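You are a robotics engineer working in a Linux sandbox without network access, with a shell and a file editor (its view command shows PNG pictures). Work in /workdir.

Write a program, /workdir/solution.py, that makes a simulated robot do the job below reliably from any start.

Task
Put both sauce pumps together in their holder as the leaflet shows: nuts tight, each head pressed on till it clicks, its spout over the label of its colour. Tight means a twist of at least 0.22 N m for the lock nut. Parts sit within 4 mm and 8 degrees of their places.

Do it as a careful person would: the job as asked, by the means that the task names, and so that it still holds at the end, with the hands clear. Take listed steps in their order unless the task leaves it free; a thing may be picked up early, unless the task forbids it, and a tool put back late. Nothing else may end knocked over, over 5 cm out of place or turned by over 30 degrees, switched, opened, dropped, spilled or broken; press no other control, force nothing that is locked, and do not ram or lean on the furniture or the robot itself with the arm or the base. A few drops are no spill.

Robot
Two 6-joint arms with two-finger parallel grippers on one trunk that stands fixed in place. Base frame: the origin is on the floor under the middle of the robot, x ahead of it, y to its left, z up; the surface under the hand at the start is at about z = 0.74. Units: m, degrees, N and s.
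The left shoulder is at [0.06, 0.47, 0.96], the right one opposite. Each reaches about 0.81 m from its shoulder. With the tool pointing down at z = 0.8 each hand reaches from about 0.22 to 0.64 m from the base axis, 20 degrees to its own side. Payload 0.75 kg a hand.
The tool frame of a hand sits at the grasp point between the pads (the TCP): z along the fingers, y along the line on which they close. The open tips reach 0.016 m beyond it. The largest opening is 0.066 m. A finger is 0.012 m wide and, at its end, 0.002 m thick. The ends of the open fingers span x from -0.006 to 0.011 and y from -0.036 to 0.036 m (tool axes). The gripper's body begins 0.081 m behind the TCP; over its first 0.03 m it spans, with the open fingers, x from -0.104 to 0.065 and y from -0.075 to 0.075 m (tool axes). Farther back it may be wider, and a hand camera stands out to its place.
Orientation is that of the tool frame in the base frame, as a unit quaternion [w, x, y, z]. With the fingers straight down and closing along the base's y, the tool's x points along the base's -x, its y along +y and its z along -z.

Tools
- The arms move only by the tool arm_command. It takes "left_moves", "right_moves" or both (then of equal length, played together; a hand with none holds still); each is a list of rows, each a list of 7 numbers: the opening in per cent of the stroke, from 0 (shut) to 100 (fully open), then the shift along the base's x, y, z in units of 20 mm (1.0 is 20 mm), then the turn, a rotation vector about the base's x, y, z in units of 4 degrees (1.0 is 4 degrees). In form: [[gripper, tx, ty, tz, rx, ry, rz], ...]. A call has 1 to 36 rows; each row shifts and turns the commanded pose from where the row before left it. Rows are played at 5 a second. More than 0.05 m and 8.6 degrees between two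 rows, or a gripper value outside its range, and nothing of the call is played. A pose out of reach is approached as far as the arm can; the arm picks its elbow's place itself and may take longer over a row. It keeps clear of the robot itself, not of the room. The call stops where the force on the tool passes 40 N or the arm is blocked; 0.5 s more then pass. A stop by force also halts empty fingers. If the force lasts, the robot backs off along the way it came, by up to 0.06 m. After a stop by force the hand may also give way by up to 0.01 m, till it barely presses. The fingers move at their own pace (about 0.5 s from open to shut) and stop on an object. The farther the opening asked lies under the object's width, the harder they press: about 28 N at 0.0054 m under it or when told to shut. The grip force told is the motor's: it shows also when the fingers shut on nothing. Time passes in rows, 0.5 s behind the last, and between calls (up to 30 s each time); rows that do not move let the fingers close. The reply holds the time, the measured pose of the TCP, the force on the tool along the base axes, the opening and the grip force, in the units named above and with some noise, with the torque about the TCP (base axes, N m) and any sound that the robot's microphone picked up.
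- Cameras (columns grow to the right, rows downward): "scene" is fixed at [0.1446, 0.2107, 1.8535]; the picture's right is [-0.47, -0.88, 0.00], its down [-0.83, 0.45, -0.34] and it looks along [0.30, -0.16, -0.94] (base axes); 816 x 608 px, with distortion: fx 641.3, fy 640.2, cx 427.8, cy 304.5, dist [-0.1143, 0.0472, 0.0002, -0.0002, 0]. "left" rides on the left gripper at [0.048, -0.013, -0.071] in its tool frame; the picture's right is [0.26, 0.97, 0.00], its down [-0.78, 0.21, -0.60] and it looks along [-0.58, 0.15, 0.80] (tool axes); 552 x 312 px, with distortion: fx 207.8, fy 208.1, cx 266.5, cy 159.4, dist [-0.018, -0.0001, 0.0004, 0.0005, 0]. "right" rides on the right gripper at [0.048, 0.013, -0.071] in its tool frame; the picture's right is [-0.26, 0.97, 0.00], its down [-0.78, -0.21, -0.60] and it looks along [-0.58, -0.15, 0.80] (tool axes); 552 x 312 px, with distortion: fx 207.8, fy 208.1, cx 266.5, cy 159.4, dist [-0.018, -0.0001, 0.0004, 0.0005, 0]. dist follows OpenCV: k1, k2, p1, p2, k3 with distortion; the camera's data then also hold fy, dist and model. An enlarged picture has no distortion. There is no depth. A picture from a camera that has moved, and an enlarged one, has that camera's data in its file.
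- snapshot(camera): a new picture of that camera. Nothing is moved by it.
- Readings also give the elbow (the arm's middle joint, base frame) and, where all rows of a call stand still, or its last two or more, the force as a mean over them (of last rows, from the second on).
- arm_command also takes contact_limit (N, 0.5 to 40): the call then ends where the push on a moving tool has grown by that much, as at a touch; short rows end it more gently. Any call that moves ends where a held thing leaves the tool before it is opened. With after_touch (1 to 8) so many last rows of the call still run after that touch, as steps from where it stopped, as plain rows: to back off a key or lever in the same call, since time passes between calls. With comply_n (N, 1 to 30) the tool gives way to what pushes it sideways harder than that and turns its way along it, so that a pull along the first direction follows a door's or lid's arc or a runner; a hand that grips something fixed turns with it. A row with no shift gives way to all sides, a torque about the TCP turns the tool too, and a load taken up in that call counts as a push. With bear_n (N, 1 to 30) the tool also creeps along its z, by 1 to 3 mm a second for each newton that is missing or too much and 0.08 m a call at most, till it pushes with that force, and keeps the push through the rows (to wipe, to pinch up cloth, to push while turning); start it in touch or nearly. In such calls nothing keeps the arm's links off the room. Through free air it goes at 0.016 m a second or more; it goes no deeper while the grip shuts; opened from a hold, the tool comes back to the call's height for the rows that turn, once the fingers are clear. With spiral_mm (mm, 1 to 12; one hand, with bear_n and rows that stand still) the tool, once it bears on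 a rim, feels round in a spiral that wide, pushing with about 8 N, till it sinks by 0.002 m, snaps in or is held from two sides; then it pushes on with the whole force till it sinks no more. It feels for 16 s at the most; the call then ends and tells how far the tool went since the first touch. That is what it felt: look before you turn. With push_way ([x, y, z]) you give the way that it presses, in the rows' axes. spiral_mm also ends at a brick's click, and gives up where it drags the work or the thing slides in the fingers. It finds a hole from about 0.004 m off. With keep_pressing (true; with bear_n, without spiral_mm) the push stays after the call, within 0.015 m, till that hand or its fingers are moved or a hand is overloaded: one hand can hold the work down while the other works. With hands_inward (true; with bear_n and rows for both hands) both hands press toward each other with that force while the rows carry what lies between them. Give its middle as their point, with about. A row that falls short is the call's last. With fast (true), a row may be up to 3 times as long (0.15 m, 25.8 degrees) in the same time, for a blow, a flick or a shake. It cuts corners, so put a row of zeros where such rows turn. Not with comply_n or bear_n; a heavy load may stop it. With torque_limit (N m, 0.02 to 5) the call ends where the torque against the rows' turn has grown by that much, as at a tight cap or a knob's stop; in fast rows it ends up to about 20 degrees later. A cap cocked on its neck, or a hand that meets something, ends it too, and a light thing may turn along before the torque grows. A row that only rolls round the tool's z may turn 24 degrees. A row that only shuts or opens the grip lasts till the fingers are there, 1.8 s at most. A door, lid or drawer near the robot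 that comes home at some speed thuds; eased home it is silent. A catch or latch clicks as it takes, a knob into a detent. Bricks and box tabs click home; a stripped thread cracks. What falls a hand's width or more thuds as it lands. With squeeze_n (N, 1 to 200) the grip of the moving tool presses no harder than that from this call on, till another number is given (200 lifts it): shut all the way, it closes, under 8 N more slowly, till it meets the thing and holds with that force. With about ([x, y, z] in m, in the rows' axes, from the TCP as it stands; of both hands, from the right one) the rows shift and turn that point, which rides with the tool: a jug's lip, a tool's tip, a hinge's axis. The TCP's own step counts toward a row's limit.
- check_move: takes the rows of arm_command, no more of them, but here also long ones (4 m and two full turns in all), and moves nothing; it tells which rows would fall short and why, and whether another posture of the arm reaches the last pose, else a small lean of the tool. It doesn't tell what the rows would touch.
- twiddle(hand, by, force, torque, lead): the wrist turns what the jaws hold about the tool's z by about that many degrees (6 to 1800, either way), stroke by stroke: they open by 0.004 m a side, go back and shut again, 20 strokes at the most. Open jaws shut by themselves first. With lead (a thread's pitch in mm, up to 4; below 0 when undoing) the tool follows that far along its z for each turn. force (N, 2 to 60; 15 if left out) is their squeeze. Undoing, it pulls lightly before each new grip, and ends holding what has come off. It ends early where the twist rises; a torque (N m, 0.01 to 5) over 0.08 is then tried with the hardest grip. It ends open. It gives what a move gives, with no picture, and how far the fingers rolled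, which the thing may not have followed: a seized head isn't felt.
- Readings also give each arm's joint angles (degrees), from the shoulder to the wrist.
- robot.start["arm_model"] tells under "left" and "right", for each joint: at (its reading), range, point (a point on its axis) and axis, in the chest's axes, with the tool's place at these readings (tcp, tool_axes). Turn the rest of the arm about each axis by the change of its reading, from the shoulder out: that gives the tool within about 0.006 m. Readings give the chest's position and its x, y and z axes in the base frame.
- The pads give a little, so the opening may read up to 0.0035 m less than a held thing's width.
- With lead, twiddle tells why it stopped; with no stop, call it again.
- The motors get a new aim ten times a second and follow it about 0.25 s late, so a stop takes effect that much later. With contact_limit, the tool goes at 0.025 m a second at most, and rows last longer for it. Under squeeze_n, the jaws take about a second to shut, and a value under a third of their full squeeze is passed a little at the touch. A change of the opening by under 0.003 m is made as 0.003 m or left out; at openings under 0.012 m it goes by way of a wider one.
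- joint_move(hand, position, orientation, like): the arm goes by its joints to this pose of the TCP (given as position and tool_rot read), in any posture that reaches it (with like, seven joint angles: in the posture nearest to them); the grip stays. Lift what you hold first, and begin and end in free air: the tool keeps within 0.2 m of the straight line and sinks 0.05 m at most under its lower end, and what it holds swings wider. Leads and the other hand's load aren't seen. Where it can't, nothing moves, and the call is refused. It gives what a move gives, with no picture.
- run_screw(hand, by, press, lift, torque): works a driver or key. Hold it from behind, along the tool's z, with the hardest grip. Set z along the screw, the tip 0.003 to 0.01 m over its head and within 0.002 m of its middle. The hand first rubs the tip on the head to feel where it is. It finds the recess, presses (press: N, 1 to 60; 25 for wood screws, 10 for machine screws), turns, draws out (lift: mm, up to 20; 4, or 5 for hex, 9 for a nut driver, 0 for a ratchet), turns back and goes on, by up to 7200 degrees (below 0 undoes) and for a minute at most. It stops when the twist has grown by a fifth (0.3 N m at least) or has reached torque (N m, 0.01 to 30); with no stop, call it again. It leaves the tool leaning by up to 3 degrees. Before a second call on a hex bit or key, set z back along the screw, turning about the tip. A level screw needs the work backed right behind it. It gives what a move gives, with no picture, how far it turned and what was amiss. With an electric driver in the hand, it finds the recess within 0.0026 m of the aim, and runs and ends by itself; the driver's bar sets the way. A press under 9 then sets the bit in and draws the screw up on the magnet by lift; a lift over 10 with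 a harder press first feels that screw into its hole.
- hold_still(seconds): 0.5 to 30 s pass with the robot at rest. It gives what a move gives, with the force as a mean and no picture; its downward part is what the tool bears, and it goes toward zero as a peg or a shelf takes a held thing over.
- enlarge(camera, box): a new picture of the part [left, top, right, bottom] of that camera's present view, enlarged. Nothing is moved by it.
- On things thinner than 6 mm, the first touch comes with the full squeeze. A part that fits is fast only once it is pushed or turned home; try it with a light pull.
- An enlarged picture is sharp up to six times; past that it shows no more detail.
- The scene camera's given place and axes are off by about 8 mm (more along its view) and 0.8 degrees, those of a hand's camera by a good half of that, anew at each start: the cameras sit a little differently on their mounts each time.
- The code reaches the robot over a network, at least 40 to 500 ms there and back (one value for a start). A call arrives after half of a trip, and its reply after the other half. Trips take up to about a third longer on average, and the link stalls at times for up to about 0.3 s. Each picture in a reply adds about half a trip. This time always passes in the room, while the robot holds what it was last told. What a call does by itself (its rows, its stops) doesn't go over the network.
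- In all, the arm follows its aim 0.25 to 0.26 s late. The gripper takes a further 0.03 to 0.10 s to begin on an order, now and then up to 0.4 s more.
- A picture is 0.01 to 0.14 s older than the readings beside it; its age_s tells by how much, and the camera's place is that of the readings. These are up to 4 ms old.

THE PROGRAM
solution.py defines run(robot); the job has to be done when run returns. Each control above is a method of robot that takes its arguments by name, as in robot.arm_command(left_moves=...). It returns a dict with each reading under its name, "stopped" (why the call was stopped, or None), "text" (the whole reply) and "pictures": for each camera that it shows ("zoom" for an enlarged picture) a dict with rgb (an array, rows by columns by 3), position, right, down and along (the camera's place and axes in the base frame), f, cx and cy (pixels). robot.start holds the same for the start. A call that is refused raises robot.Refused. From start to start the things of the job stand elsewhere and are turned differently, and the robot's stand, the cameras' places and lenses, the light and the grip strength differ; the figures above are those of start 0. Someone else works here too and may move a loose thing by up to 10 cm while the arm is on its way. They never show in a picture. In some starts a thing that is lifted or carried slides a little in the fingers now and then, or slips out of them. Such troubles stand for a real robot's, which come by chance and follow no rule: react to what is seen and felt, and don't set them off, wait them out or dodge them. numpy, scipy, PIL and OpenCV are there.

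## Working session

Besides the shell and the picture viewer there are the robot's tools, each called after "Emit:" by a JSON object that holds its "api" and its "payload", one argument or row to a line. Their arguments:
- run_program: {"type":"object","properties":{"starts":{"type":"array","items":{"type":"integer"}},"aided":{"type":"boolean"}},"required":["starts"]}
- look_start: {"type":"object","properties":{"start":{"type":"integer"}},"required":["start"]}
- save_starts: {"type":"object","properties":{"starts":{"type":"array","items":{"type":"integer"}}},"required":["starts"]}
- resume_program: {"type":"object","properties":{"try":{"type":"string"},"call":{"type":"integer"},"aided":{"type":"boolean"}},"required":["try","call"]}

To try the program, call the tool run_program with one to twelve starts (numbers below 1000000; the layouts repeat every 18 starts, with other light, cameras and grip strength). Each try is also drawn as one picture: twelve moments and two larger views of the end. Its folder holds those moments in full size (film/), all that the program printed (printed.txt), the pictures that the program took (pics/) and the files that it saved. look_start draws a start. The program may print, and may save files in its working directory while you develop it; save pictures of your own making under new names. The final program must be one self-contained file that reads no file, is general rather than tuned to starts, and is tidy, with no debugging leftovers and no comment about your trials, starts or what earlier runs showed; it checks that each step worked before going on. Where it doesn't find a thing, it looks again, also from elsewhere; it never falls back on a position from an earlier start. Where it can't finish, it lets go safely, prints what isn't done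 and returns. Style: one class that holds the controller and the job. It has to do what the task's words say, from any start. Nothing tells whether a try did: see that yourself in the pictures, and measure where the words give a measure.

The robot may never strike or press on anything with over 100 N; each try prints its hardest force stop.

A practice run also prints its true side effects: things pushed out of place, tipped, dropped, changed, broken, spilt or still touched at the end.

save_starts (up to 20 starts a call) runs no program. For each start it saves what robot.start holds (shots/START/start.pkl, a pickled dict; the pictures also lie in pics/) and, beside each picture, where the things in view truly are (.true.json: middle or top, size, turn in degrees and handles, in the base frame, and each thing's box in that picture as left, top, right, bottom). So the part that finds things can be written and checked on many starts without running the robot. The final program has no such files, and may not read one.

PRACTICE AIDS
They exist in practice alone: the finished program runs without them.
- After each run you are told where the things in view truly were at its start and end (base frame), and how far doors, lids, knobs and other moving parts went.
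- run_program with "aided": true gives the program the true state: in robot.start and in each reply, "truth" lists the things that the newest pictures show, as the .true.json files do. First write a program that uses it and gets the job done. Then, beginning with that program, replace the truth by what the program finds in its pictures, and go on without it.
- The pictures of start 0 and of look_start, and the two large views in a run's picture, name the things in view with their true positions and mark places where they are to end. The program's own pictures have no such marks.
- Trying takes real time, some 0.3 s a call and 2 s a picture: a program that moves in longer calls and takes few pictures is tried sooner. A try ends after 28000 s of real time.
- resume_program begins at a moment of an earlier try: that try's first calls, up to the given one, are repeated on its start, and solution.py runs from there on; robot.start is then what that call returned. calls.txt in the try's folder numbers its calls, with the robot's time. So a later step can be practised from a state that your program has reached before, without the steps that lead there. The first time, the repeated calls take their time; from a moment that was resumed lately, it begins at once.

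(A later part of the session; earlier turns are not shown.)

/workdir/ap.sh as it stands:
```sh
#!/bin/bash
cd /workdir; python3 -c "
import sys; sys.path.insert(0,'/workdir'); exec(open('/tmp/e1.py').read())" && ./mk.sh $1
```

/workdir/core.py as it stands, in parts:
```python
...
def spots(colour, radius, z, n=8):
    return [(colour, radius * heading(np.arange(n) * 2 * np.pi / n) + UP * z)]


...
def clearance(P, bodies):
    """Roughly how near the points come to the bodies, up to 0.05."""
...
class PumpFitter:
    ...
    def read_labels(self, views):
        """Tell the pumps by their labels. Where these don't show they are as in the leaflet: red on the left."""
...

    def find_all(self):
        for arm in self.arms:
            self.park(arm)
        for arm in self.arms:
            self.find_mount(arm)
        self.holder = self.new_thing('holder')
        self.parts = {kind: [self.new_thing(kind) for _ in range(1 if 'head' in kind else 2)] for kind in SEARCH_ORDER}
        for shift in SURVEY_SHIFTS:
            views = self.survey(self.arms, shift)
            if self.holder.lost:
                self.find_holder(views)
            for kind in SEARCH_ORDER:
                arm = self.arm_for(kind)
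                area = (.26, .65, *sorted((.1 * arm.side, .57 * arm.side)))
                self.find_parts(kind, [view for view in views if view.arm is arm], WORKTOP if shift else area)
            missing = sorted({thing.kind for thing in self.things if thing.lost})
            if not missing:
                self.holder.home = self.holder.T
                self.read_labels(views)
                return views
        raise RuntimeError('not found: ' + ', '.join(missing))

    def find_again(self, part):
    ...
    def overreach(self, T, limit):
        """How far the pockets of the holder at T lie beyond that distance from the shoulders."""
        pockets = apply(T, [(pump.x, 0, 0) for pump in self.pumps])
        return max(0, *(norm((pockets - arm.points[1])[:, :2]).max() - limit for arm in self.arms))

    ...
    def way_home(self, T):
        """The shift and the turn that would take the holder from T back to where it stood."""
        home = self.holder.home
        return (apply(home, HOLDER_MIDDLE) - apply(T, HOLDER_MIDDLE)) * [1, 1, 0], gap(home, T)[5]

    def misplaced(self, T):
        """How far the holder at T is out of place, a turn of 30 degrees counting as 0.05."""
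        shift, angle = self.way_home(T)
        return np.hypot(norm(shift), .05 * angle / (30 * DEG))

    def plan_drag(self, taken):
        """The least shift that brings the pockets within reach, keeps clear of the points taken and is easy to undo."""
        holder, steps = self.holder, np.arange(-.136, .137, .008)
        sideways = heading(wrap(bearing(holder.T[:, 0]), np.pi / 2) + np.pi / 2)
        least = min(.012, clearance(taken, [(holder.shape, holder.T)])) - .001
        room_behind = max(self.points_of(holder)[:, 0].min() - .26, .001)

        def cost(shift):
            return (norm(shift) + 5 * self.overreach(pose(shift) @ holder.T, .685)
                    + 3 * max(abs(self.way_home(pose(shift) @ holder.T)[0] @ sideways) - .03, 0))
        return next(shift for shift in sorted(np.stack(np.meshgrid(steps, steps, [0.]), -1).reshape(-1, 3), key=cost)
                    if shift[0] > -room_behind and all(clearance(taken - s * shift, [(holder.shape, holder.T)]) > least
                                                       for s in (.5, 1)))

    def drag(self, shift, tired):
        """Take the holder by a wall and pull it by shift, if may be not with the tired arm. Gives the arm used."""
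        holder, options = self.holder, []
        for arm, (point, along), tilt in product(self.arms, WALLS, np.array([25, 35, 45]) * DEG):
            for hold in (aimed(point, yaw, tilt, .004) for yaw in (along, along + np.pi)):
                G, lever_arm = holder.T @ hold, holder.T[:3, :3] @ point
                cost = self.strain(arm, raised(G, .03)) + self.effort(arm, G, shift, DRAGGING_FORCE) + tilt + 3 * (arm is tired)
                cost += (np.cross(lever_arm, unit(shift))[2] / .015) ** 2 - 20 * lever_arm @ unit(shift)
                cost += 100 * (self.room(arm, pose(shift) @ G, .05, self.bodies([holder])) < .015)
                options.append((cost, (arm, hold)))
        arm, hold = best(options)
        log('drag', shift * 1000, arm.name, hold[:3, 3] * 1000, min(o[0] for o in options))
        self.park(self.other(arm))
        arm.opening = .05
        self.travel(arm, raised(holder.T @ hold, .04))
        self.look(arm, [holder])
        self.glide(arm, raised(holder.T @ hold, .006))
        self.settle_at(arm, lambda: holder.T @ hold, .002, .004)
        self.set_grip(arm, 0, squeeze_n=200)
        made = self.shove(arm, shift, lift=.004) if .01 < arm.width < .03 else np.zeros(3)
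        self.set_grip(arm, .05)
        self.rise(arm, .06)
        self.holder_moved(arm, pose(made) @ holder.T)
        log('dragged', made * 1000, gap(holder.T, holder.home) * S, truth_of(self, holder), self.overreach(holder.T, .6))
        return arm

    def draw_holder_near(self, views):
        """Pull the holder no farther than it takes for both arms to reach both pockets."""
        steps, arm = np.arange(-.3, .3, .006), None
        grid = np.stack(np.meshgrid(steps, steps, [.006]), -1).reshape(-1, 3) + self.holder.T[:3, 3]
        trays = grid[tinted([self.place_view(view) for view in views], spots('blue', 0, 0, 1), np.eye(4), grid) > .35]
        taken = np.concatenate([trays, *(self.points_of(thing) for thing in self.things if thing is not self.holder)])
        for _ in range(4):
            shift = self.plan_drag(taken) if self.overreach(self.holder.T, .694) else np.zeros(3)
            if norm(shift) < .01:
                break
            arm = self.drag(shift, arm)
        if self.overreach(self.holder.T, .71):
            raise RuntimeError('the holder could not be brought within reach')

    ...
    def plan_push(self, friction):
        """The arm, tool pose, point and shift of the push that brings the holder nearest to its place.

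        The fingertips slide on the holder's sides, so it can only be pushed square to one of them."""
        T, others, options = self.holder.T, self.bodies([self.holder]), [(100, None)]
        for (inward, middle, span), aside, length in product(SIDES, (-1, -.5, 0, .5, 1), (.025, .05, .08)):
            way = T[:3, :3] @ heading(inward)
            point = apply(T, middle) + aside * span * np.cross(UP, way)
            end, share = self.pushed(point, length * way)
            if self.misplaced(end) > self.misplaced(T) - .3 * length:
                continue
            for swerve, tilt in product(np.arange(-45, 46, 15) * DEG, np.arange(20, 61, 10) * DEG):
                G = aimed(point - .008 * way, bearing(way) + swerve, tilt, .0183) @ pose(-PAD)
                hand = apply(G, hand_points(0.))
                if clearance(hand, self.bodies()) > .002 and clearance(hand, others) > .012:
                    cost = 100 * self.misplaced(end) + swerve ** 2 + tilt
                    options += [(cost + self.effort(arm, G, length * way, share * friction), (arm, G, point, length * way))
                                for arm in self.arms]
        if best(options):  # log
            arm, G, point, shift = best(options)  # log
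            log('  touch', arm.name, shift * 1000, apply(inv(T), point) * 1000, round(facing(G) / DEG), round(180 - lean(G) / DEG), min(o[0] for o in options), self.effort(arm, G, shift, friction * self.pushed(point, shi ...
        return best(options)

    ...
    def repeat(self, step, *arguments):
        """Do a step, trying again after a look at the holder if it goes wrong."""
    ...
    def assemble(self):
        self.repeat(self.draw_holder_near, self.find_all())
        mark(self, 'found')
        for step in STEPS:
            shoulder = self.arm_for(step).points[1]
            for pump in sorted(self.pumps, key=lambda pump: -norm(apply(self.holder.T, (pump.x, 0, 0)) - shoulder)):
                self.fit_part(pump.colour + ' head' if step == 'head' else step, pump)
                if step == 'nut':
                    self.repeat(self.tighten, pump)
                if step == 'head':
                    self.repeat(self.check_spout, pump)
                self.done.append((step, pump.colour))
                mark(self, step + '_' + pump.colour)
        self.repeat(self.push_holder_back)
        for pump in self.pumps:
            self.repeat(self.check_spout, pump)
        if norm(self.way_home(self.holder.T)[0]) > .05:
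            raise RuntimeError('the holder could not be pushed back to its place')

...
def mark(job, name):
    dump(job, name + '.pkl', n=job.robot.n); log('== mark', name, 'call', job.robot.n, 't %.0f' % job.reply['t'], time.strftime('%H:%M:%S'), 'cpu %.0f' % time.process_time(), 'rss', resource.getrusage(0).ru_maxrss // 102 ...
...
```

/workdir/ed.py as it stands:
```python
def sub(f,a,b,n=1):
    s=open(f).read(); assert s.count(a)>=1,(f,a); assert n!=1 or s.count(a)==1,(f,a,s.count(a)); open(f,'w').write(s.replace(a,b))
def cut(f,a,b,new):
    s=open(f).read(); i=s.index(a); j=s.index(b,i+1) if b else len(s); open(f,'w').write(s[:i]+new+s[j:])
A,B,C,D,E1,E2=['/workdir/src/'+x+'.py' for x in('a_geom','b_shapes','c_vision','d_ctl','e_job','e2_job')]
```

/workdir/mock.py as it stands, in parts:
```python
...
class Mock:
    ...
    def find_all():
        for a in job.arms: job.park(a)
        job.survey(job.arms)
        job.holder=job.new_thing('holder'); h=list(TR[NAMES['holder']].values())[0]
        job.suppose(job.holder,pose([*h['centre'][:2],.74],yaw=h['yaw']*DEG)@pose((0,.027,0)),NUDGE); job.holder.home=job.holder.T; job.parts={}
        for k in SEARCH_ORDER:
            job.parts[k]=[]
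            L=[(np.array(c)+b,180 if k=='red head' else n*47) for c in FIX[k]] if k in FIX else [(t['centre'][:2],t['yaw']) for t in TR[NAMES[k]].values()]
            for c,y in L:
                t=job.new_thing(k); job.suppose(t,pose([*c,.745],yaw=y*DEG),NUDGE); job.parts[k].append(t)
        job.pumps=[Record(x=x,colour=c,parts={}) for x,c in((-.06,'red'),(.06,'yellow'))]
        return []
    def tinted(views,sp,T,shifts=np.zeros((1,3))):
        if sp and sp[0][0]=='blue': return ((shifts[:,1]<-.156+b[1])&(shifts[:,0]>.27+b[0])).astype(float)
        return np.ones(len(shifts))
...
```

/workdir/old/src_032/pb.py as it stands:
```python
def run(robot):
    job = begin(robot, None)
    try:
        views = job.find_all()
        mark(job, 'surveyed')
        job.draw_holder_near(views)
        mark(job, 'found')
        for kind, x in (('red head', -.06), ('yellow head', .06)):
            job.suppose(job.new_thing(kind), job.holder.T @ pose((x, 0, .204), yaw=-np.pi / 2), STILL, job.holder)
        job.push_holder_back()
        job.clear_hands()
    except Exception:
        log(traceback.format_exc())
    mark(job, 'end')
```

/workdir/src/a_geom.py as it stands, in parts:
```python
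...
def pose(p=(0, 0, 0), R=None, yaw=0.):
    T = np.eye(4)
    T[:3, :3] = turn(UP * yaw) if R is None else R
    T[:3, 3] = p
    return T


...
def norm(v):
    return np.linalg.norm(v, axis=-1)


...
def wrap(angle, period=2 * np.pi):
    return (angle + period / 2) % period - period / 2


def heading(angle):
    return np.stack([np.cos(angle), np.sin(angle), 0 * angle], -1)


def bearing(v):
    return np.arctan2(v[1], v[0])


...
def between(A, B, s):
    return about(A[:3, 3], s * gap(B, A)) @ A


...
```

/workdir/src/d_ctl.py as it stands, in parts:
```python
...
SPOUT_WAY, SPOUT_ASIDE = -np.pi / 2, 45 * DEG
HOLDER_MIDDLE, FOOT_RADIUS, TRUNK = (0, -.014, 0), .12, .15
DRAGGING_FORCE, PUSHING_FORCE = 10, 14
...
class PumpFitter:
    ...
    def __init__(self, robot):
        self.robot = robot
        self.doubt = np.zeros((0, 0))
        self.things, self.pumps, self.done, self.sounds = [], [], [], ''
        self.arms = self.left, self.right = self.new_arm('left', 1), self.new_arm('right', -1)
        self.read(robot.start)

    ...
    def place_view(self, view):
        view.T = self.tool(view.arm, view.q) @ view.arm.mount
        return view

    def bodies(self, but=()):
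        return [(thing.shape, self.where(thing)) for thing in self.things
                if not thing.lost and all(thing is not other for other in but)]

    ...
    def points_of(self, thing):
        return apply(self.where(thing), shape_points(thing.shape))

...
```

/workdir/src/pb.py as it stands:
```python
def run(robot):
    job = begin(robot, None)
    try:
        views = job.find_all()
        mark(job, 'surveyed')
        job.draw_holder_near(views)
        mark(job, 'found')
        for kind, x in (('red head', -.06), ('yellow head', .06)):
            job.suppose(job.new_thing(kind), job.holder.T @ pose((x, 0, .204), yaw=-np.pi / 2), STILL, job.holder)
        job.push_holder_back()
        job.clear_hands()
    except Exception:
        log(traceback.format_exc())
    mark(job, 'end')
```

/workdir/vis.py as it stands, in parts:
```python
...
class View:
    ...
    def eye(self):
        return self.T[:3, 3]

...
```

```bash
cd /workdir && cat > /tmp/e1.py <<'EOF'
from ed import *
sub(D, "(0, -.014, 0), .12, .15", "(0, -.014, 0), .14, .145")
sub(D, "self.things, self.pumps, self.done, self.sounds = [], [], [], ''", "self.things, self.pumps, self.done, self.sounds, self.trays = [], [], [], '', None")
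cut(E2, "    def plan_drag(self", "    def drag(self", '''    def free_way(self):
        """A test of whether the holder gets to a pose without coming near the trays or the loose parts."""
        holder = self.holder
        taken = np.concatenate([self.trays, *(self.points_of(thing) for thing in self.things[1:] if thing.on is None)])
        least = min(.012, clearance(taken, [(holder.shape, holder.T)])) - .001
        return lambda T: all(clearance(taken, [(holder.shape, between(holder.T, T, s))]) > least for s in (1, .5))

    def plan_drag(self):
        """The least shift that brings the pockets within reach and is easy to undo."""
        T, steps, free = self.holder.T, np.arange(-.136, .137, .008), self.free_way()
        sideways = heading(wrap(bearing(T[:, 0]), np.pi / 2) + np.pi / 2)
        room_behind = max(self.points_of(self.holder)[:, 0].min() - .26, .001)

        def cost(shift):
            end = pose(shift) @ T
            return norm(shift) + 5 * self.overreach(end, .685) + 3 * max(abs(self.way_home(end)[0] @ sideways) - .03, 0)
        shifts = sorted(np.stack(np.meshgrid(steps, steps, [0.]), -1).reshape(-1, 3), key=cost)
        return next(shift for shift in shifts if shift[0] > -room_behind and free(pose(shift) @ T))

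''')
cut(E2, "    def draw_holder_near(self", "        for _ in range(4):\n            shift = self.plan_drag", '''    def draw_holder_near(self):
        """Pull the holder no farther than it takes for both arms to reach both pockets."""
        arm = None
''')
sub(E2, "self.plan_drag(taken)", "self.plan_drag()")
sub(E2, "self.repeat(self.draw_holder_near, self.find_all())", "self.find_all()\n        self.repeat(self.draw_holder_near)")
sub(E2, "T, others, options = self.holder.T, self.bodies([self.holder]), [(100, None)]\n        for (inward", "T, others, free, options = self.holder.T, self.bodies([self.holder]), self.free_way(), [(100, None)]\n        for (inward")
sub(E2, "if self.misplaced(end) > self.misplaced(T) - .3 * length:", "if self.misplaced(end) > self.misplaced(T) - .15 * length or not free(end):")
sub(E1, '''                self.read_labels(views)
                return views
''', '''                self.read_labels(views)
                self.find_trays(views)
                return
''')
sub(E1, "    def find_all(self):", '''    def find_trays(self, views):
        """Note points on the blue trays round the holder."""
        steps = np.arange(-.3, .3, .006)
        grid = np.stack(np.meshgrid(steps, steps, [.006]), -1).reshape(-1, 3) + self.holder.T[:3, 3]
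        self.trays = grid[tinted([self.place_view(view) for view in views], spots('blue', 0, 0, 1), np.eye(4), grid) > .35]

    def find_all(self):''')
sub('/workdir/src/pb.py', '''        views = job.find_all()
        mark(job, 'surveyed')
        job.draw_holder_near(views)''', '''        job.find_all()
        mark(job, 'surveyed')
        job.draw_holder_near()''')
sub('/workdir/mock.py', "        return []\n", "        job.find_trays([])\n")
EOF
./ap.sh x && timeout 560 python3 mock.py 1 11 12 15 17 2>&1 | grep -v "tighten\|turn head"
```

```text
layout 1
   drag [-112.   -8.    0.] left [ 0.   27.29 91.28] 1.2495253805398432
   dragged [-109.72   -7.84    0.  ] [-109.72   -7.84    0.      0.      0.      0.  ]  0.08735434345665594
   push back [109.72   7.84   0.  ] 0.0
     touch left [ 47.82 -14.62   0.  ] [-40.   61.5  45. ] -32 30 8.481834957271587 0.9403914049794246
   push back [63.75 21.89  0.  ] -5.621472329431115
     touch right [ 4.93 24.51  0.  ] [-122.    17.5   45. ] 64 30 6.6290597434432605 0.1023749222606456
   push back [58.86 -2.37  0.  ] -3.3426905930965507
     touch left [ 48.59 -11.81   0.  ] [40.  61.5 45. ] -29 30 2.700970470061004 0.43751967212148024
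   push back [12.15  8.98  0.  ] 2.278784217167501
Both pumps are put together.
   t 1630 calls 470 cpu 31 stretch 0.598 minpitch 15 hands 0.196 ('left', ['repeat', 'push_holder_back', 'glide'], array([0.36, 0.14, 0.79])) roll 79 spin 150 
layout 11
   drag [-88. -32.   0.] right [ 42.83 -54.    90.83] 2.920532613327718
   dragged [-84.58 -30.76   0.  ] [-84.58 -30.76   0.     0.     0.     0.  ]  0.08562977563708163
   push back [84.58 30.76  0.  ] 0.0
     touch left [79.95  2.79  0.  ] [-80.  -61.5  45. ] 17 60 8.398584831788783 2.8504904756423746
   push back [22.81 28.6   0.  ] 14.456164861738465
     touch right [ 5.39 24.41  0.  ] [122. -35.  45.] 63 30 4.310711035193119 0.49834034142738143
   push back [17.32  3.77  0.  ] 16.01714915078396
Both pumps are put together.
   t 1637 calls 467 cpu 30 stretch 0.599 minpitch 18 hands 0.154 ('right', ['pick', 'settle_at', 'approach'], array([ 0.37, -0.4 ,  0.77])) roll 82 spin 140 
layout 12
   drag [-72. -24.   0.] right [-114.5    -2.29   91.28] 1.768472912473164
   dragged [-72. -24.   0.] [-72. -24.   0.   0.   0.   0.]  0.08606912029969571
   push back [72. 24.  0.] 0.0
     touch right [73.08 32.54  0.  ] [-122.  -35.   45.] 39 30 4.624214049986253 2.9115715827814217
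   push back [-1.26 -8.62  0.  ] -4.923074326669665
Both pumps are put together.
   t 1630 calls 474 cpu 27 stretch 0.598 minpitch 17 hands 0.153 ('left', ['pick', 'settle_at', 'approach'], array([0.38, 0.43, 0.77])) roll 89 spin 163 
layout 15
   drag [-40. -24.   0.] right [-41.69  54.    91.63] -0.22903915006860043
   dragged [-40. -24.   0.] [-40. -24.   0.   0.   0.   0.]  0.08302041869608456
   push back [40. 24.  0.] 0.0
     touch right [ 2.61 24.86  0.  ] [-122.    17.5   45. ] 69 30 4.581773141002017 0.22048021837789983
   push back [37.41 -0.61  0.  ] 2.2787859599214384
Both pumps are put together.
   t 1612 calls 458 cpu 26 stretch 0.598 minpitch 18 hands 0.156 ('right', ['pick', 'settle_at', 'approach'], array([ 0.41, -0.27,  0.77])) roll 83 spin 149 
layout 17
   drag [-80. -40.   0.] right [-114.5   -27.29   91.28] 0.538554088965268
   dragged [-80. -40.   0.] [-80. -40.   0.   0.   0.   0.]  0.08564459391994095
   push back [80. 40.  0.] 0.0
     touch right [-2.61 24.86  0.  ] [-80.  -61.5  45. ] -249 60 11.069141260806555 1.4534599719949457
   push back [82.05 20.51  0.  ] 4.583620496008828
     touch left [79.98  1.98  0.  ] [-122.   35.   45.] 1 30 6.2955737108673855 2.4919156599187513
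   push back [ 9.02 18.7   0.  ] 15.047436408602456
Both pumps are put together.
   t 1750 calls 513 cpu 35 stretch 0.598 minpitch 17 hands 0.156 ('left', ['pick', 'settle_at', 'approach'], array([0.4 , 0.34, 0.77])) roll 85 spin 152 
```

Emit:
{"api": "run_program", "payload": {
  "starts": [360,362,364,365,366,367,368,369,373,374,375,377],
  "aided": true
}}

```text
start 360: the program ran to its end; ended at 1832 s after 752 calls; force stops 0; side effects: none; picture: runs/035_start360/film.png
truly, at the start (base frame, m): sauce pump holder middle [0.422, 0.013, 0.787], turned 85.0 degrees; square sauce jar middle [0.562, 0.402, 0.8], turned 143.0 degrees; jar cover middle [0.388, 0.397, 0.76], turned -92.0 degrees; pump barrel middle [0.535, -0.191, 0.808], turned -90.0 degrees; pump plunger middle [0.535, -0.326, 0.795], turned -90.0 degrees; return spring middle [0.46, -0.191, 0.775], turned -90.0 degrees; valve ball middle [0.39, -0.191, 0.753], turned -90.0 degrees; portion collar middle [0.315, -0.191, 0.752], turned -90.0 degrees; square sauce jar middle [0.533, 0.255, 0.8], turned -92.0 degrees; jar cover middle [0.368, 0.261, 0.76], turned 179.0 degrees; pump barrel middle [0.535, -0.256, 0.808], turned -90.0 degrees; pump plunger middle [0.572, -0.416, 0.795], turned -75.0 degrees; return spring middle [0.46, -0.256, 0.775], turned -90.0 degrees; valve ball middle [0.39, -0.256, 0.753], turned -90.0 degrees; portion collar middle [0.315, -0.256, 0.752], turned -90.0 degrees; lock nut middle [0.45, -0.313, 0.757], turned -90.0 degrees
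truly, at the end (base frame, m): sauce pump holder middle [0.422, 0.013, 0.787], turned 85.0 degrees; square sauce jar middle [0.391, -0.045, 0.807], turned 83.0 degrees; jar cover middle [0.402, 0.075, 0.868], turned -99.0 degrees; return spring middle [0.392, -0.045, 0.826], turned -69.0 degrees; valve ball middle [0.392, -0.046, 0.779], turned 23.0 degrees; portion collar middle [0.402, 0.075, 0.906], turned -39.0 degrees; square sauce jar middle [0.402, 0.075, 0.807], turned -97.0 degrees; jar cover middle [0.391, -0.045, 0.868], turned 173.0 degrees; pump plunger middle [0.402, 0.075, 0.906], turned 92.0 degrees; return spring middle [0.403, 0.075, 0.826], turned -81.0 degrees; valve ball middle [0.402, 0.075, 0.779], turned -71.0 degrees; portion collar middle [0.392, -0.045, 0.906], turned -38.0 degrees; lock nut middle [0.391, -0.045, 0.886], turned -102.0 degrees; red pump head middle [0.426, -0.05, 0.957], turned 82.0 degrees; lock nut middle [0.402, 0.075, 0.886], turned -98.0 degrees; yellow pump head middle [0.437, 0.072, 0.957], turned 85.0 degrees
Both pumps are put together.

start 362: the program ran to its end; ended at 1823 s after 744 calls; force stops 0; side effects: none; picture: runs/035_start362/film.png
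truly, at the start (base frame, m): sauce pump holder middle [0.395, -0.002, 0.787], turned -6.0 degrees; square sauce jar middle [0.53, 0.386, 0.8], turned -99.0 degrees; jar cover middle [0.363, 0.398, 0.76], turned -101.0 degrees; pump barrel middle [0.519, -0.193, 0.808], turned -88.0 degrees; pump plunger middle [0.55, -0.362, 0.795], turned -166.0 degrees; return spring middle [0.444, -0.196, 0.775], turned -88.0 degrees; valve ball middle [0.374, -0.198, 0.753], turned -88.0 degrees; portion collar middle [0.299, -0.201, 0.752], turned -88.0 degrees; square sauce jar middle [0.51, 0.252, 0.8], turned -99.0 degrees; jar cover middle [0.361, 0.274, 0.76], turned -99.0 degrees; pump barrel middle [0.521, -0.258, 0.808], turned -88.0 degrees; pump plunger middle [0.543, -0.42, 0.795], turned -32.0 degrees; return spring middle [0.446, -0.261, 0.775], turned -88.0 degrees; valve ball middle [0.376, -0.263, 0.753], turned -88.0 degrees; portion collar middle [0.301, -0.266, 0.752], turned -88.0 degrees; lock nut middle [0.438, -0.318, 0.757], turned -88.0 degrees
truly, at the end (base frame, m): sauce pump holder middle [0.396, -0.002, 0.787], turned -6.0 degrees; square sauce jar middle [0.459, 0.018, 0.807], turned -98.0 degrees; jar cover middle [0.459, 0.018, 0.868], turned -99.0 degrees; pump plunger middle [0.459, 0.019, 0.906], turned -109.0 degrees; return spring middle [0.459, 0.019, 0.826], turned -95.0 degrees; valve ball middle [0.459, 0.019, 0.779], turned -110.0 degrees; portion collar middle [0.459, 0.019, 0.906], turned -49.0 degrees; square sauce jar middle [0.339, 0.031, 0.807], turned 172.0 degrees; jar cover middle [0.339, 0.031, 0.868], turned -99.0 degrees; pump barrel middle [0.459, 0.019, 0.831], turned -69.0 degrees; pump plunger middle [0.339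, 0.031, 0.906], turned 19.0 degrees; return spring middle [0.34, 0.03, 0.826], turned -71.0 degrees; valve ball middle [0.339, 0.031, 0.779], turned -106.0 degrees; portion collar middle [0.339, 0.031, 0.906], turned -25.0 degrees; lock nut middle [0.339, 0.031, 0.886], turned -85.0 degrees; red pump head middle [0.335, -0.003, 0.957], turned -8.0 degrees
Both pumps are put together.

start 364: the program ran to its end; ended at 1827 s after 756 calls; force stops 0; side effects: none; picture: runs/035_start364/film.png
truly, at the start (base frame, m): sauce pump holder middle [0.466, 0.058, 0.787], turned -21.0 degrees; square sauce jar middle [0.575, 0.45, 0.8], turned -17.0 degrees; jar cover middle [0.426, 0.441, 0.76], turned -92.0 degrees; pump barrel middle [0.585, -0.141, 0.808], turned -90.0 degrees; pump plunger middle [0.618, -0.4, 0.79], turned -179.0 degrees; return spring middle [0.51, -0.141, 0.775], turned -90.0 degrees; valve ball middle [0.44, -0.141, 0.753], turned -90.0 degrees; portion collar middle [0.365, -0.141, 0.752], turned -90.0 degrees; square sauce jar middle [0.599, 0.32, 0.8], turned -105.0 degrees; jar cover middle [0.457, 0.298, 0.76], turned 117.0 degrees; pump barrel middle [0.585, -0.206, 0.808], turned -90.0 degrees; pump plunger middle [0.516, -0.421, 0.79], turned -77.0 degrees; return spring middle [0.51, -0.206, 0.775], turned -90.0 degrees; valve ball middle [0.44, -0.206, 0.753], turned -90.0 degrees; portion collar middle [0.365, -0.206, 0.752], turned -90.0 degrees; lock nut middle [0.5, -0.263, 0.757], turned -90.0 degrees
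truly, at the end (base frame, m): sauce pump holder middle [0.448, 0.042, 0.787], turned -22.0 degrees; square sauce jar middle [0.514, 0.043, 0.807], turned -23.0 degrees; jar cover middle [0.402, 0.088, 0.868], turned -115.0 degrees; pump plunger middle [0.402, 0.089, 0.906], turned -137.0 degrees; valve ball middle [0.402, 0.088, 0.779], turned 19.0 degrees; portion collar middle [0.514, 0.043, 0.906], turned -131.0 degrees; square sauce jar middle [0.402, 0.088, 0.807], turned -113.0 degrees; jar cover middle [0.515, 0.043, 0.868], turned 66.0 degrees; pump plunger middle [0.515, 0.043, 0.906], turned -44.0 degrees; valve ball middle [0.514, 0.043, 0.779], turned -44.0 degrees; portion collar middle [0.402, 0.088, 0.906], turned -35.0 degrees; lock nut middle [0.402, 0.088, 0.886], turned -51.0 degrees; red pump head middle [0.388, 0.056, 0.957], turned -23.0 degrees; lock nut middle [0.515, 0.043, 0.886], turned -107.0 degrees; yellow pump head middle [0.5, 0.011, 0.957], turned -24.0 degrees; sauce jar tray middle [0.499, 0.37, 0.746], turned -92.0 degrees
Both pumps are put together.

start 365: the program ran to its end; ended at 1771 s after 712 calls; force stops 0; side effects: none; picture: runs/035_start365/film.png
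truly, at the start (base frame, m): sauce pump holder middle [0.452, 0.016, 0.787], turned -90.0 degrees; square sauce jar middle [0.467, 0.401, 0.8], turned -90.0 degrees; jar cover middle [0.34, 0.431, 0.76], turned -29.0 degrees; pump barrel middle [0.535, -0.189, 0.808], turned -89.0 degrees; pump plunger middle [0.521, -0.36, 0.795], turned -27.0 degrees; return spring middle [0.46, -0.19, 0.775], turned -89.0 degrees; valve ball middle [0.39, -0.192, 0.753], turned -89.0 degrees; portion collar middle [0.315, -0.193, 0.752], turned -89.0 degrees; square sauce jar middle [0.511, 0.289, 0.8], turned -90.0 degrees; jar cover middle [0.361, 0.29, 0.76], turned -90.0 degrees; pump barrel middle [0.537, -0.254, 0.808], turned -89.0 degrees; pump plunger middle [0.498, -0.486, 0.79], turned 132.0 degrees; return spring middle [0.462, -0.255, 0.775], turned -89.0 degrees; valve ball middle [0.392, -0.257, 0.753], turned -89.0 degrees; portion collar middle [0.317, -0.258, 0.752], turned -89.0 degrees; lock nut middle [0.453, -0.312, 0.757], turned -89.0 degrees
truly, at the end (base frame, m): sauce pump holder middle [0.452, 0.016, 0.787], turned -90.0 degrees; square sauce jar middle [0.479, 0.075, 0.807], turned -92.0 degrees; jar cover middle [0.479, 0.075, 0.868], turned -4.0 degrees; pump plunger middle [0.479, 0.075, 0.906], turned -44.0 degrees; return spring middle [0.479, 0.075, 0.826], turned -31.0 degrees; valve ball middle [0.478, -0.045, 0.779], turned 7.0 degrees; portion collar middle [0.479, 0.075, 0.906], turned -123.0 degrees; square sauce jar middle [0.478, -0.045, 0.807], turned 178.0 degrees; jar cover middle [0.478, -0.045, 0.868], turned -94.0 degrees; pump plunger middle [0.478, -0.045, 0.906], turned -167.0 degrees; return spring middle [0.478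, -0.045, 0.826], turned -70.0 degrees; valve ball middle [0.479, 0.075, 0.779], turned -60.0 degrees; portion collar middle [0.478, -0.045, 0.906], turned -43.0 degrees; lock nut middle [0.478, -0.045, 0.886], turned -102.0 degrees; red pump head middle [0.444, 0.077, 0.957], turned -92.0 degrees; lock nut middle [0.479, 0.075, 0.886], turned -132.0 degrees
Both pumps are put together.

start 366: the program ran to its end; ended at 1719 s after 737 calls; force stops 0; side effects: none; picture: runs/035_start366/film.png
truly, at the start (base frame, m): sauce pump holder middle [0.401, -0.01, 0.787], turned -167.0 degrees; square sauce jar middle [0.53, 0.39, 0.8], turned 65.0 degrees; jar cover middle [0.353, 0.396, 0.76], turned -175.0 degrees; pump barrel middle [0.535, -0.191, 0.808], turned -90.0 degrees; pump plunger middle [0.535, -0.326, 0.795], turned -90.0 degrees; return spring middle [0.46, -0.191, 0.775], turned -90.0 degrees; valve ball middle [0.39, -0.191, 0.753], turned -90.0 degrees; portion collar middle [0.315, -0.191, 0.752], turned -90.0 degrees; square sauce jar middle [0.523, 0.258, 0.8], turned -85.0 degrees; jar cover middle [0.336, 0.248, 0.76], turned 111.0 degrees; pump barrel middle [0.535, -0.256, 0.808], turned -90.0 degrees; pump plunger middle [0.517, -0.369, 0.795], turned 146.0 degrees; return spring middle [0.46, -0.256, 0.775], turned -90.0 degrees; valve ball middle [0.39, -0.256, 0.753], turned -90.0 degrees; portion collar middle [0.315, -0.256, 0.752], turned -90.0 degrees; lock nut middle [0.45, -0.313, 0.757], turned -90.0 degrees
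truly, at the end (base frame, m): sauce pump holder middle [0.402, -0.01, 0.787], turned -167.0 degrees; square sauce jar middle [0.466, -0.022, 0.807], turned 12.0 degrees; jar cover middle [0.466, -0.022, 0.868], turned -169.0 degrees; pump plunger middle [0.35, -0.05, 0.906], turned 0.0 degrees; return spring middle [0.349, -0.05, 0.826], turned -71.0 degrees; valve ball middle [0.35, -0.05, 0.779], turned -44.0 degrees; portion collar middle [0.467, -0.023, 0.906], turned -44.0 degrees; square sauce jar middle [0.349, -0.051, 0.807], turned -168.0 degrees; jar cover middle [0.35, -0.05, 0.868], turned 101.0 degrees; pump plunger middle [0.466, -0.023, 0.906], turned 40.0 degrees; return spring middle [0.467, -0.023, 0.826], turned -94.0 degrees; valve ball middle [0.467, -0.023, 0.779], turned 163.0 degrees; portion collar middle [0.349, -0.05, 0.906], turned -37.0 degrees; lock nut middle [0.35, -0.05, 0.886], turned -101.0 degrees; red pump head middle [0.458, 0.011, 0.957], turned -166.0 degrees; lock nut middle [0.466, -0.022, 0.886], turned -98.0 degrees
Both pumps are put together.

start 367: the program ran to its end; ended at 2121 s after 857 calls; force stops 0; side effects: none; picture: runs/035_start367/film.png
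truly, at the start (base frame, m): sauce pump holder middle [0.389, -0.001, 0.787], turned -165.0 degrees; square sauce jar middle [0.501, 0.383, 0.8], turned -93.0 degrees; jar cover middle [0.378, 0.379, 0.76], turned -161.0 degrees; pump barrel middle [0.535, -0.191, 0.808], turned -90.0 degrees; pump plunger middle [0.535, -0.326, 0.795], turned -90.0 degrees; return spring middle [0.46, -0.191, 0.775], turned -90.0 degrees; valve ball middle [0.39, -0.191, 0.753], turned -90.0 degrees; portion collar middle [0.315, -0.191, 0.752], turned -90.0 degrees; square sauce jar middle [0.515, 0.244, 0.8], turned 35.0 degrees; jar cover middle [0.345, 0.254, 0.76], turned -93.0 degrees; pump barrel middle [0.535, -0.256, 0.808], turned -90.0 degrees; pump plunger middle [0.558, -0.473, 0.79], turned -131.0 degrees; return spring middle [0.46, -0.256, 0.775], turned -90.0 degrees; valve ball middle [0.39, -0.256, 0.753], turned -90.0 degrees; portion collar middle [0.315, -0.256, 0.752], turned -90.0 degrees; lock nut middle [0.45, -0.313, 0.757], turned -90.0 degrees
truly, at the end (base frame, m): sauce pump holder middle [0.389, -0.001, 0.787], turned -165.0 degrees; square sauce jar middle [0.455, -0.011, 0.807], turned -167.0 degrees; jar cover middle [0.455, -0.012, 0.868], turned -168.0 degrees; pump plunger middle [0.338, -0.043, 0.906], turned 177.0 degrees; return spring middle [0.338, -0.044, 0.826], turned -69.0 degrees; valve ball middle [0.338, -0.043, 0.779], turned 12.0 degrees; portion collar middle [0.456, -0.011, 0.906], turned -116.0 degrees; square sauce jar middle [0.338, -0.043, 0.807], turned 14.0 degrees; jar cover middle [0.338, -0.043, 0.868], turned -78.0 degrees; return spring middle [0.455, -0.012, 0.826], turned -101.0 degrees; valve ball middle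 [0.456, -0.012, 0.779], turned 103.0 degrees; portion collar middle [0.338, -0.043, 0.906], turned -38.0 degrees; lock nut middle [0.338, -0.043, 0.886], turned -97.0 degrees; red pump head middle [0.447, 0.022, 0.957], turned -166.0 degrees; lock nut middle [0.455, -0.012, 0.886], turned -97.0 degrees; yellow pump head middle [0.329, -0.009, 0.956], turned -165.0 degrees
Both pumps are put together.

start 368: the program ran to its end; ended at 1893 s after 803 calls; force stops 0; side effects: none; picture: runs/035_start368/film.png
truly, at the start (base frame, m): sauce pump holder middle [0.453, 0.017, 0.787], turned 107.0 degrees; square sauce jar middle [0.54, 0.415, 0.8], turned -157.0 degrees; jar cover middle [0.403, 0.424, 0.76], turned -95.0 degrees; pump barrel middle [0.535, -0.191, 0.808], turned -90.0 degrees; pump plunger middle [0.476, -0.482, 0.79], turned -144.0 degrees; return spring middle [0.46, -0.191, 0.775], turned -90.0 degrees; valve ball middle [0.39, -0.191, 0.753], turned -90.0 degrees; portion collar middle [0.315, -0.191, 0.752], turned -90.0 degrees; square sauce jar middle [0.54, 0.276, 0.8], turned -95.0 degrees; jar cover middle [0.391, 0.289, 0.76], turned -95.0 degrees; pump barrel middle [0.535, -0.256, 0.808], turned -90.0 degrees; pump plunger middle [0.557, -0.409, 0.795], turned 45.0 degrees; return spring middle [0.46, -0.256, 0.775], turned -90.0 degrees; valve ball middle [0.39, -0.256, 0.753], turned -90.0 degrees; portion collar middle [0.315, -0.256, 0.752], turned -90.0 degrees; lock nut middle [0.45, -0.313, 0.757], turned -90.0 degrees
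truly, at the end (base frame, m): sauce pump holder middle [0.453, 0.017, 0.787], turned 107.0 degrees; square sauce jar middle [0.41, 0.066, 0.807], turned 106.0 degrees; jar cover middle [0.41, 0.066, 0.868], turned -165.0 degrees; pump barrel middle [0.447, -0.048, 0.831], turned -82.0 degrees; pump plunger middle [0.447, -0.048, 0.906], turned 30.0 degrees; return spring middle [0.409, 0.065, 0.826], turned -93.0 degrees; valve ball middle [0.447, -0.048, 0.779], turned -37.0 degrees; portion collar middle [0.41, 0.066, 0.906], turned -48.0 degrees; square sauce jar middle [0.446, -0.048, 0.807], turned -164.0 degrees; jar cover middle [0.446, -0.048, 0.868], turned -166.0 degrees; pump barrel middle [0.41, 0.065, 0.831], turned -76.0 degrees; pump plunger middle [0.41, 0.065, 0.906], turned -91.0 degrees; return spring middle [0.447, -0.049, 0.826], turned -76.0 degrees; portion collar middle [0.447, -0.048, 0.906], turned -123.0 degrees; lock nut middle [0.446, -0.048, 0.886], turned -101.0 degrees; red pump head middle [0.481, -0.039, 0.957], turned 106.0 degrees
Both pumps are put together.

start 369: the program ran to its end; ended at 1823 s after 737 calls; force stops 0; side effects: none; picture: runs/035_start369/film.png
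truly, at the start (base frame, m): sauce pump holder middle [0.391, 0.008, 0.787], turned -101.0 degrees; square sauce jar middle [0.578, 0.407, 0.8], turned -16.0 degrees; jar cover middle [0.396, 0.384, 0.76], turned 179.0 degrees; pump barrel middle [0.535, -0.191, 0.808], turned -90.0 degrees; pump plunger middle [0.57, -0.402, 0.795], turned 145.0 degrees; return spring middle [0.46, -0.191, 0.775], turned -90.0 degrees; valve ball middle [0.39, -0.191, 0.753], turned -90.0 degrees; portion collar middle [0.315, -0.191, 0.752], turned -90.0 degrees; square sauce jar middle [0.554, 0.271, 0.8], turned -89.0 degrees; jar cover middle [0.404, 0.267, 0.76], turned -89.0 degrees; pump barrel middle [0.535, -0.256, 0.808], turned -90.0 degrees; pump plunger middle [0.528, -0.472, 0.79], turned -105.0 degrees; return spring middle [0.46, -0.256, 0.775], turned -90.0 degrees; valve ball middle [0.39, -0.256, 0.753], turned -90.0 degrees; portion collar middle [0.315, -0.256, 0.752], turned -90.0 degrees; lock nut middle [0.45, -0.313, 0.757], turned -90.0 degrees
truly, at the end (base frame, m): sauce pump holder middle [0.391, 0.008, 0.787], turned -101.0 degrees; square sauce jar middle [0.405, -0.056, 0.807], turned -103.0 degrees; jar cover middle [0.429, 0.062, 0.868], turned 166.0 degrees; pump barrel middle [0.406, -0.057, 0.831], turned -73.0 degrees; pump plunger middle [0.429, 0.062, 0.906], turned 117.0 degrees; valve ball middle [0.406, -0.057, 0.779], turned 17.0 degrees; portion collar middle [0.429, 0.062, 0.906], turned -30.0 degrees; square sauce jar middle [0.429, 0.062, 0.807], turned -102.0 degrees; jar cover middle [0.405, -0.056, 0.868], turned -103.0 degrees; pump plunger middle [0.406, -0.057, 0.906], turned -66.0 degrees; valve ball middle [0.429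, 0.063, 0.779], turned -69.0 degrees; portion collar middle [0.405, -0.057, 0.906], turned -122.0 degrees; lock nut middle [0.405, -0.056, 0.886], turned -102.0 degrees; red pump head middle [0.395, 0.07, 0.957], turned -102.0 degrees; lock nut middle [0.429, 0.062, 0.886], turned -107.0 degrees; yellow pump head middle [0.371, -0.05, 0.956], turned -101.0 degrees
Both pumps are put together.

start 373: the program ran to its end; ended at 1778 s after 741 calls; force stops 0; side effects: none; picture: runs/035_start373/film.png
truly, at the start (base frame, m): sauce pump holder middle [0.472, -0.049, 0.787], turned 84.0 degrees; square sauce jar middle [0.549, 0.363, 0.8], turned -87.0 degrees; jar cover middle [0.399, 0.356, 0.76], turned -87.0 degrees; pump barrel middle [0.535, -0.241, 0.808], turned -90.0 degrees; pump plunger middle [0.568, -0.427, 0.795], turned 22.0 degrees; return spring middle [0.46, -0.241, 0.775], turned -90.0 degrees; valve ball middle [0.39, -0.241, 0.753], turned -90.0 degrees; portion collar middle [0.315, -0.241, 0.752], turned -90.0 degrees; square sauce jar middle [0.545, 0.245, 0.8], turned -10.0 degrees; jar cover middle [0.374, 0.222, 0.76], turned 18.0 degrees; pump barrel middle [0.535, -0.306, 0.808], turned -90.0 degrees; pump plunger middle [0.496, -0.522, 0.79], turned -19.0 degrees; return spring middle [0.46, -0.306, 0.775], turned -90.0 degrees; valve ball middle [0.39, -0.306, 0.753], turned -90.0 degrees; portion collar middle [0.315, -0.306, 0.752], turned -90.0 degrees; lock nut middle [0.45, -0.363, 0.757], turned -90.0 degrees
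truly, at the end (base frame, m): sauce pump holder middle [0.468, -0.045, 0.787], turned 84.0 degrees; square sauce jar middle [0.448, 0.017, 0.807], turned -98.0 degrees; jar cover middle [0.435, -0.102, 0.868], turned 171.0 degrees; pump plunger middle [0.447, 0.017, 0.906], turned 44.0 degrees; return spring middle [0.435, -0.103, 0.826], turned -72.0 degrees; valve ball middle [0.436, -0.103, 0.779], turned -64.0 degrees; portion collar middle [0.447, 0.017, 0.906], turned -35.0 degrees; square sauce jar middle [0.435, -0.102, 0.807], turned -98.0 degrees; jar cover middle [0.447, 0.017, 0.868], turned -9.0 degrees; pump plunger middle [0.436, -0.102, 0.906], turned 93.0 degrees; return spring middle [0.447, 0.016, 0.826], turned -82.0 degrees; valve ball middle [0.447, 0.017, 0.779], turned -95.0 degrees; portion collar middle [0.436, -0.103, 0.906], turned -117.0 degrees; lock nut middle [0.435, -0.102, 0.886], turned -46.0 degrees; red pump head middle [0.471, -0.107, 0.956], turned 83.0 degrees; lock nut middle [0.447, 0.017, 0.886], turned -87.0 degrees
Both pumps are put together.

start 374: the program ran to its end; ended at 1745 s after 731 calls; force stops 0; side effects: none; picture: runs/035_start374/film.png
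truly, at the start (base frame, m): sauce pump holder middle [0.438, 0.016, 0.787], turned 92.0 degrees; square sauce jar middle [0.58, 0.394, 0.8], turned 163.0 degrees; jar cover middle [0.372, 0.436, 0.76], turned -5.0 degrees; pump barrel middle [0.535, -0.191, 0.808], turned -90.0 degrees; pump plunger middle [0.507, -0.462, 0.79], turned -3.0 degrees; return spring middle [0.46, -0.191, 0.775], turned -90.0 degrees; valve ball middle [0.39, -0.191, 0.753], turned -90.0 degrees; portion collar middle [0.315, -0.191, 0.752], turned -90.0 degrees; square sauce jar middle [0.535, 0.266, 0.8], turned -95.0 degrees; jar cover middle [0.386, 0.279, 0.76], turned -95.0 degrees; pump barrel middle [0.535, -0.256, 0.808], turned -90.0 degrees; pump plunger middle [0.565, -0.483, 0.79], turned 123.0 degrees; return spring middle [0.46, -0.256, 0.775], turned -90.0 degrees; valve ball middle [0.39, -0.256, 0.753], turned -90.0 degrees; portion collar middle [0.315, -0.256, 0.752], turned -90.0 degrees; lock nut middle [0.45, -0.313, 0.757], turned -90.0 degrees
truly, at the end (base frame, m): sauce pump holder middle [0.438, 0.016, 0.787], turned 92.0 degrees; square sauce jar middle [0.415, -0.046, 0.807], turned 91.0 degrees; jar cover middle [0.408, 0.074, 0.868], turned 0.0 degrees; pump plunger middle [0.409, 0.074, 0.906], turned -64.0 degrees; valve ball middle [0.415, -0.046, 0.779], turned -40.0 degrees; portion collar middle [0.409, 0.074, 0.906], turned -37.0 degrees; square sauce jar middle [0.409, 0.074, 0.807], turned -179.0 degrees; jar cover middle [0.415, -0.046, 0.868], turned -90.0 degrees; pump plunger middle [0.416, -0.046, 0.906], turned -84.0 degrees; return spring middle [0.416, -0.046, 0.826], turned -70.0 degrees; valve ball middle [0.409, 0.073,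 0.779], turned 169.0 degrees; portion collar middle [0.415, -0.046, 0.906], turned -118.0 degrees; lock nut middle [0.415, -0.046, 0.886], turned -105.0 degrees; red pump head middle [0.451, -0.046, 0.957], turned 90.0 degrees; lock nut middle [0.408, 0.074, 0.886], turned -91.0 degrees; yellow pump head middle [0.443, 0.075, 0.957], turned 92.0 degrees
Both pumps are put together.

start 375: the program ran to its end; ended at 1944 s after 842 calls; force stops 2, the hardest at 43 N; side effects: none; picture: runs/035_start375/film.png
truly, at the start (base frame, m): sauce pump holder middle [0.496, 0.062, 0.787], turned 84.0 degrees; square sauce jar middle [0.55, 0.437, 0.8], turned -90.0 degrees; jar cover middle [0.399, 0.446, 0.76], turned -159.0 degrees; pump barrel middle [0.585, -0.141, 0.808], turned -90.0 degrees; pump plunger middle [0.616, -0.292, 0.795], turned 86.0 degrees; return spring middle [0.51, -0.141, 0.775], turned -90.0 degrees; valve ball middle [0.44, -0.141, 0.753], turned -90.0 degrees; portion collar middle [0.365, -0.141, 0.752], turned -90.0 degrees; square sauce jar middle [0.528, 0.327, 0.8], turned 179.0 degrees; jar cover middle [0.4, 0.301, 0.76], turned -90.0 degrees; pump barrel middle [0.585, -0.206, 0.808], turned -90.0 degrees; pump plunger middle [0.591, -0.421, 0.79], turned 158.0 degrees; return spring middle [0.51, -0.206, 0.775], turned -90.0 degrees; valve ball middle [0.44, -0.206, 0.753], turned -90.0 degrees; portion collar middle [0.365, -0.206, 0.752], turned -90.0 degrees; lock nut middle [0.5, -0.263, 0.757], turned -90.0 degrees
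truly, at the end (base frame, m): sauce pump holder middle [0.476, 0.07, 0.787], turned 71.0 degrees; square sauce jar middle [0.432, 0.021, 0.807], turned -110.0 degrees; jar cover middle [0.469, 0.135, 0.868], turned 159.0 degrees; pump plunger middle [0.469, 0.135, 0.906], turned -144.0 degrees; valve ball middle [0.432, 0.02, 0.779], turned -35.0 degrees; portion collar middle [0.469, 0.135, 0.906], turned -130.0 degrees; square sauce jar middle [0.47, 0.135, 0.807], turned 160.0 degrees; jar cover middle [0.431, 0.02, 0.868], turned -111.0 degrees; pump barrel middle [0.469, 0.135, 0.831], turned -78.0 degrees; pump plunger middle [0.432, 0.02, 0.906], turned -82.0 degrees; valve ball middle [0.469, 0.135, 0.779], turned -70.0 degrees; portion collar middle [0.431, 0.02, 0.906], turned -110.0 degrees; lock nut middle [0.469, 0.135, 0.886], turned -119.0 degrees; red pump head middle [0.464, 0.007, 0.957], turned 69.0 degrees; lock nut middle [0.431, 0.02, 0.886], turned -93.0 degrees; yellow pump head middle [0.501, 0.122, 0.957], turned 68.0 degrees
Both pumps are put together.

start 377: the program ran to its end; ended at 1796 s after 798 calls; force stops 0; side effects: none; picture: runs/035_start377/film.png
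truly, at the start (base frame, m): sauce pump holder middle [0.48, 0.096, 0.787], turned 6.0 degrees; square sauce jar middle [0.59, 0.49, 0.8], turned 171.0 degrees; jar cover middle [0.392, 0.477, 0.76], turned 107.0 degrees; pump barrel middle [0.574, -0.143, 0.808], turned -91.0 degrees; pump plunger middle [0.571, -0.278, 0.795], turned -91.0 degrees; return spring middle [0.499, -0.141, 0.775], turned -91.0 degrees; valve ball middle [0.429, -0.139, 0.753], turned -91.0 degrees; portion collar middle [0.354, -0.138, 0.752], turned -91.0 degrees; square sauce jar middle [0.533, 0.327, 0.8], turned -26.0 degrees; jar cover middle [0.402, 0.335, 0.76], turned -91.0 degrees; pump barrel middle [0.573, -0.208, 0.808], turned -91.0 degrees; pump plunger middle [0.576, -0.371, 0.795], turned 110.0 degrees; return spring middle [0.498, -0.206, 0.775], turned -91.0 degrees; valve ball middle [0.428, -0.204, 0.753], turned -91.0 degrees; portion collar middle [0.353, -0.203, 0.752], turned -91.0 degrees; lock nut middle [0.486, -0.263, 0.757], turned -91.0 degrees
truly, at the end (base frame, m): sauce pump holder middle [0.476, 0.071, 0.787], turned -6.0 degrees; square sauce jar middle [0.419, 0.104, 0.807], turned 83.0 degrees; jar cover middle [0.419, 0.104, 0.868], turned 81.0 degrees; pump barrel middle [0.418, 0.104, 0.831], turned -74.0 degrees; pump plunger middle [0.538, 0.092, 0.906], turned -27.0 degrees; valve ball middle [0.418, 0.104, 0.779], turned 151.0 degrees; portion collar middle [0.538, 0.092, 0.906], turned -128.0 degrees; square sauce jar middle [0.538, 0.092, 0.807], turned -97.0 degrees; jar cover middle [0.538, 0.092, 0.868], turned -99.0 degrees; pump barrel middle [0.538, 0.092, 0.831], turned -98.0 degrees; pump plunger middle [0.418, 0.104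, 0.906], turned 153.0 degrees; valve ball middle [0.538, 0.092, 0.779], turned -54.0 degrees; portion collar middle [0.418, 0.105, 0.906], turned -47.0 degrees; lock nut middle [0.419, 0.104, 0.886], turned -64.0 degrees; red pump head middle [0.414, 0.07, 0.957], turned -8.0 degrees; lock nut middle [0.538, 0.092, 0.886], turned -115.0 degrees
Both pumps are put together.
```

```bash
cd /workdir && mkdir -p old/src_035 && cp src/* old/src_035/ && for d in runs/035_*; do echo "$d: $(grep "TROUBLE\|^STOP" $d/log.txt | cut -c1-90 | tr '\n' ';')"; done; cat fi.py | head -30
```

```text
runs/035_start360: 
runs/035_start362: TROUBLE the spring caught on the barrel;
runs/035_start364: TROUBLE the spring caught on the barrel;
runs/035_start365: 
runs/035_start366: TROUBLE the collar is not where it was;
runs/035_start367: TROUBLE the spring caught on the barrel;TROUBLE the spring caught on the barrel;TROUBLE the red head caught on the plunger;TROUBLE the yellow head caught on the plunger;
runs/035_start368: TROUBLE the cover did not come to rest in its place;TROUBLE the plunger is not where it was;TROUBLE the yellow head caught on the plunger;
runs/035_start369: TROUBLE the cover is not where it was;TROUBLE the plunger is not where it was;
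runs/035_start373: TROUBLE the plunger is not where it was;
runs/035_start374: TROUBLE the jar is not where it was;
runs/035_start375: STOP 95 stopped in row 12 (left hand): the force on the tool passed its limit at 42 N (the;TROUBLE the left hand met something;STOP 102 stopped in row 8 (left hand): the force on the tool passed its limit at 43 N (the;TROUBLE the left hand met something;TROUBLE the fingers missed the jar;TROUBLE the jar is not where it was;TROUBLE the spring caught on the barrel;TROUBLE the plunger is not where it was;
runs/035_start377: STOP 750 stopped in row 6 (left hand): the arm was blocked (hand on something outside); th;
import fa, numpy as np, glob, sys, re
np.set_printoptions(precision=1, suppress=True, linewidth=200)
mx={}
for d in sorted(glob.glob('runs/'+sys.argv[1]+'_*')):
    C=fa.calls(d); prev={}
    for n,k,kw,r,st in C:
        for name in('left','right'):
            p=np.array(r[name+'_position'])*1000; q=np.array(r[name+'_joint angles'])
            m=mx.setdefault(name,[q.copy(),q.copy()]); m[0]=np.minimum(m[0],q); m[1]=np.maximum(m[1],q)
            rows=kw.get(name+'_moves')
            if rows is not None and name in prev and 'bear' not in st and 'enter' not in st and not r['stopped']:
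                e=np.array(rows)[:,1:4].sum(0)*20-(p-prev[name])
                if np.linalg.norm(e)>22: print(d[-3:],n,name,st[-5:-2],e,q,[l for l in r['text'].split('\n') if not re.match(r'(t:|left_|right_|chest)',l)])
            prev[name]=p
print(mx)
```

```bash
cd /workdir && grep -n -B8 -A6 "^STOP" runs/035_start375/log.txt | cut -c1-210 | head -90
```

```text
78-  seated True [ 1.    0.88  0.13 -0.07  0.03 -0.27]
79-== mark jar_red call 90 t 197 10:29:02 cpu 30 rss 269
80-  hold cost 0.3 tilt 20
81-      moved jar (0.67, 4.4)
82-   look 92 l jar 0.68 n25 s3.0 [ 0.3 -6.3  0.3  0.1  0.   0.8] T[50 -17 -0 y-1 t0 z0.745]
83-      colour 0.81
84-   look 94 l jar none  T[52 -17 -0 y-1 t0 z0.745]
85-      colour 0.63
86:STOP 95 stopped in row 12 (left hand): the force on the tool passed its limit at 42 N (the readings are from after the stop); the commanded pose is now the measured one [] 0.02 0.0661
87-TROUBLE the left hand met something
88-  hold cost 0.5 tilt 20
89-      moved jar (0.65, 4.4)
90-   look 99 l jar 0.69 n41 s3.3 [ 7.8 -4.7 -0.2  0.2  0.1  0.8] T[48 -13 -0 y-2 t0 z0.745]
91-      colour 0.81
92-   look 101 l jar 0.51 n36 s1.5  T[52 -14 -0 y-2 t0 z0.745]
93-      colour 0.82
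94:STOP 102 stopped in row 8 (left hand): the force on the tool passed its limit at 43 N (the readings are from after the stop); the commanded pose is now the measured one [] 0.02 0.0661
95-TROUBLE the left hand met something
96-  hold cost 0.9 tilt 30
97-   look 106 l jar 0.61 n39 s3.3 [ 4.3 -6.6  0.1  0.1 -0.1  1.9] T[52 -11 -0 y-4 t0 z0.745]
98-      colour 0.89
99-   look 108 l jar 0.53 n40 s1.1  T[52 -11 -0 y-4 t0 z0.745]
100-      colour 0.78
```

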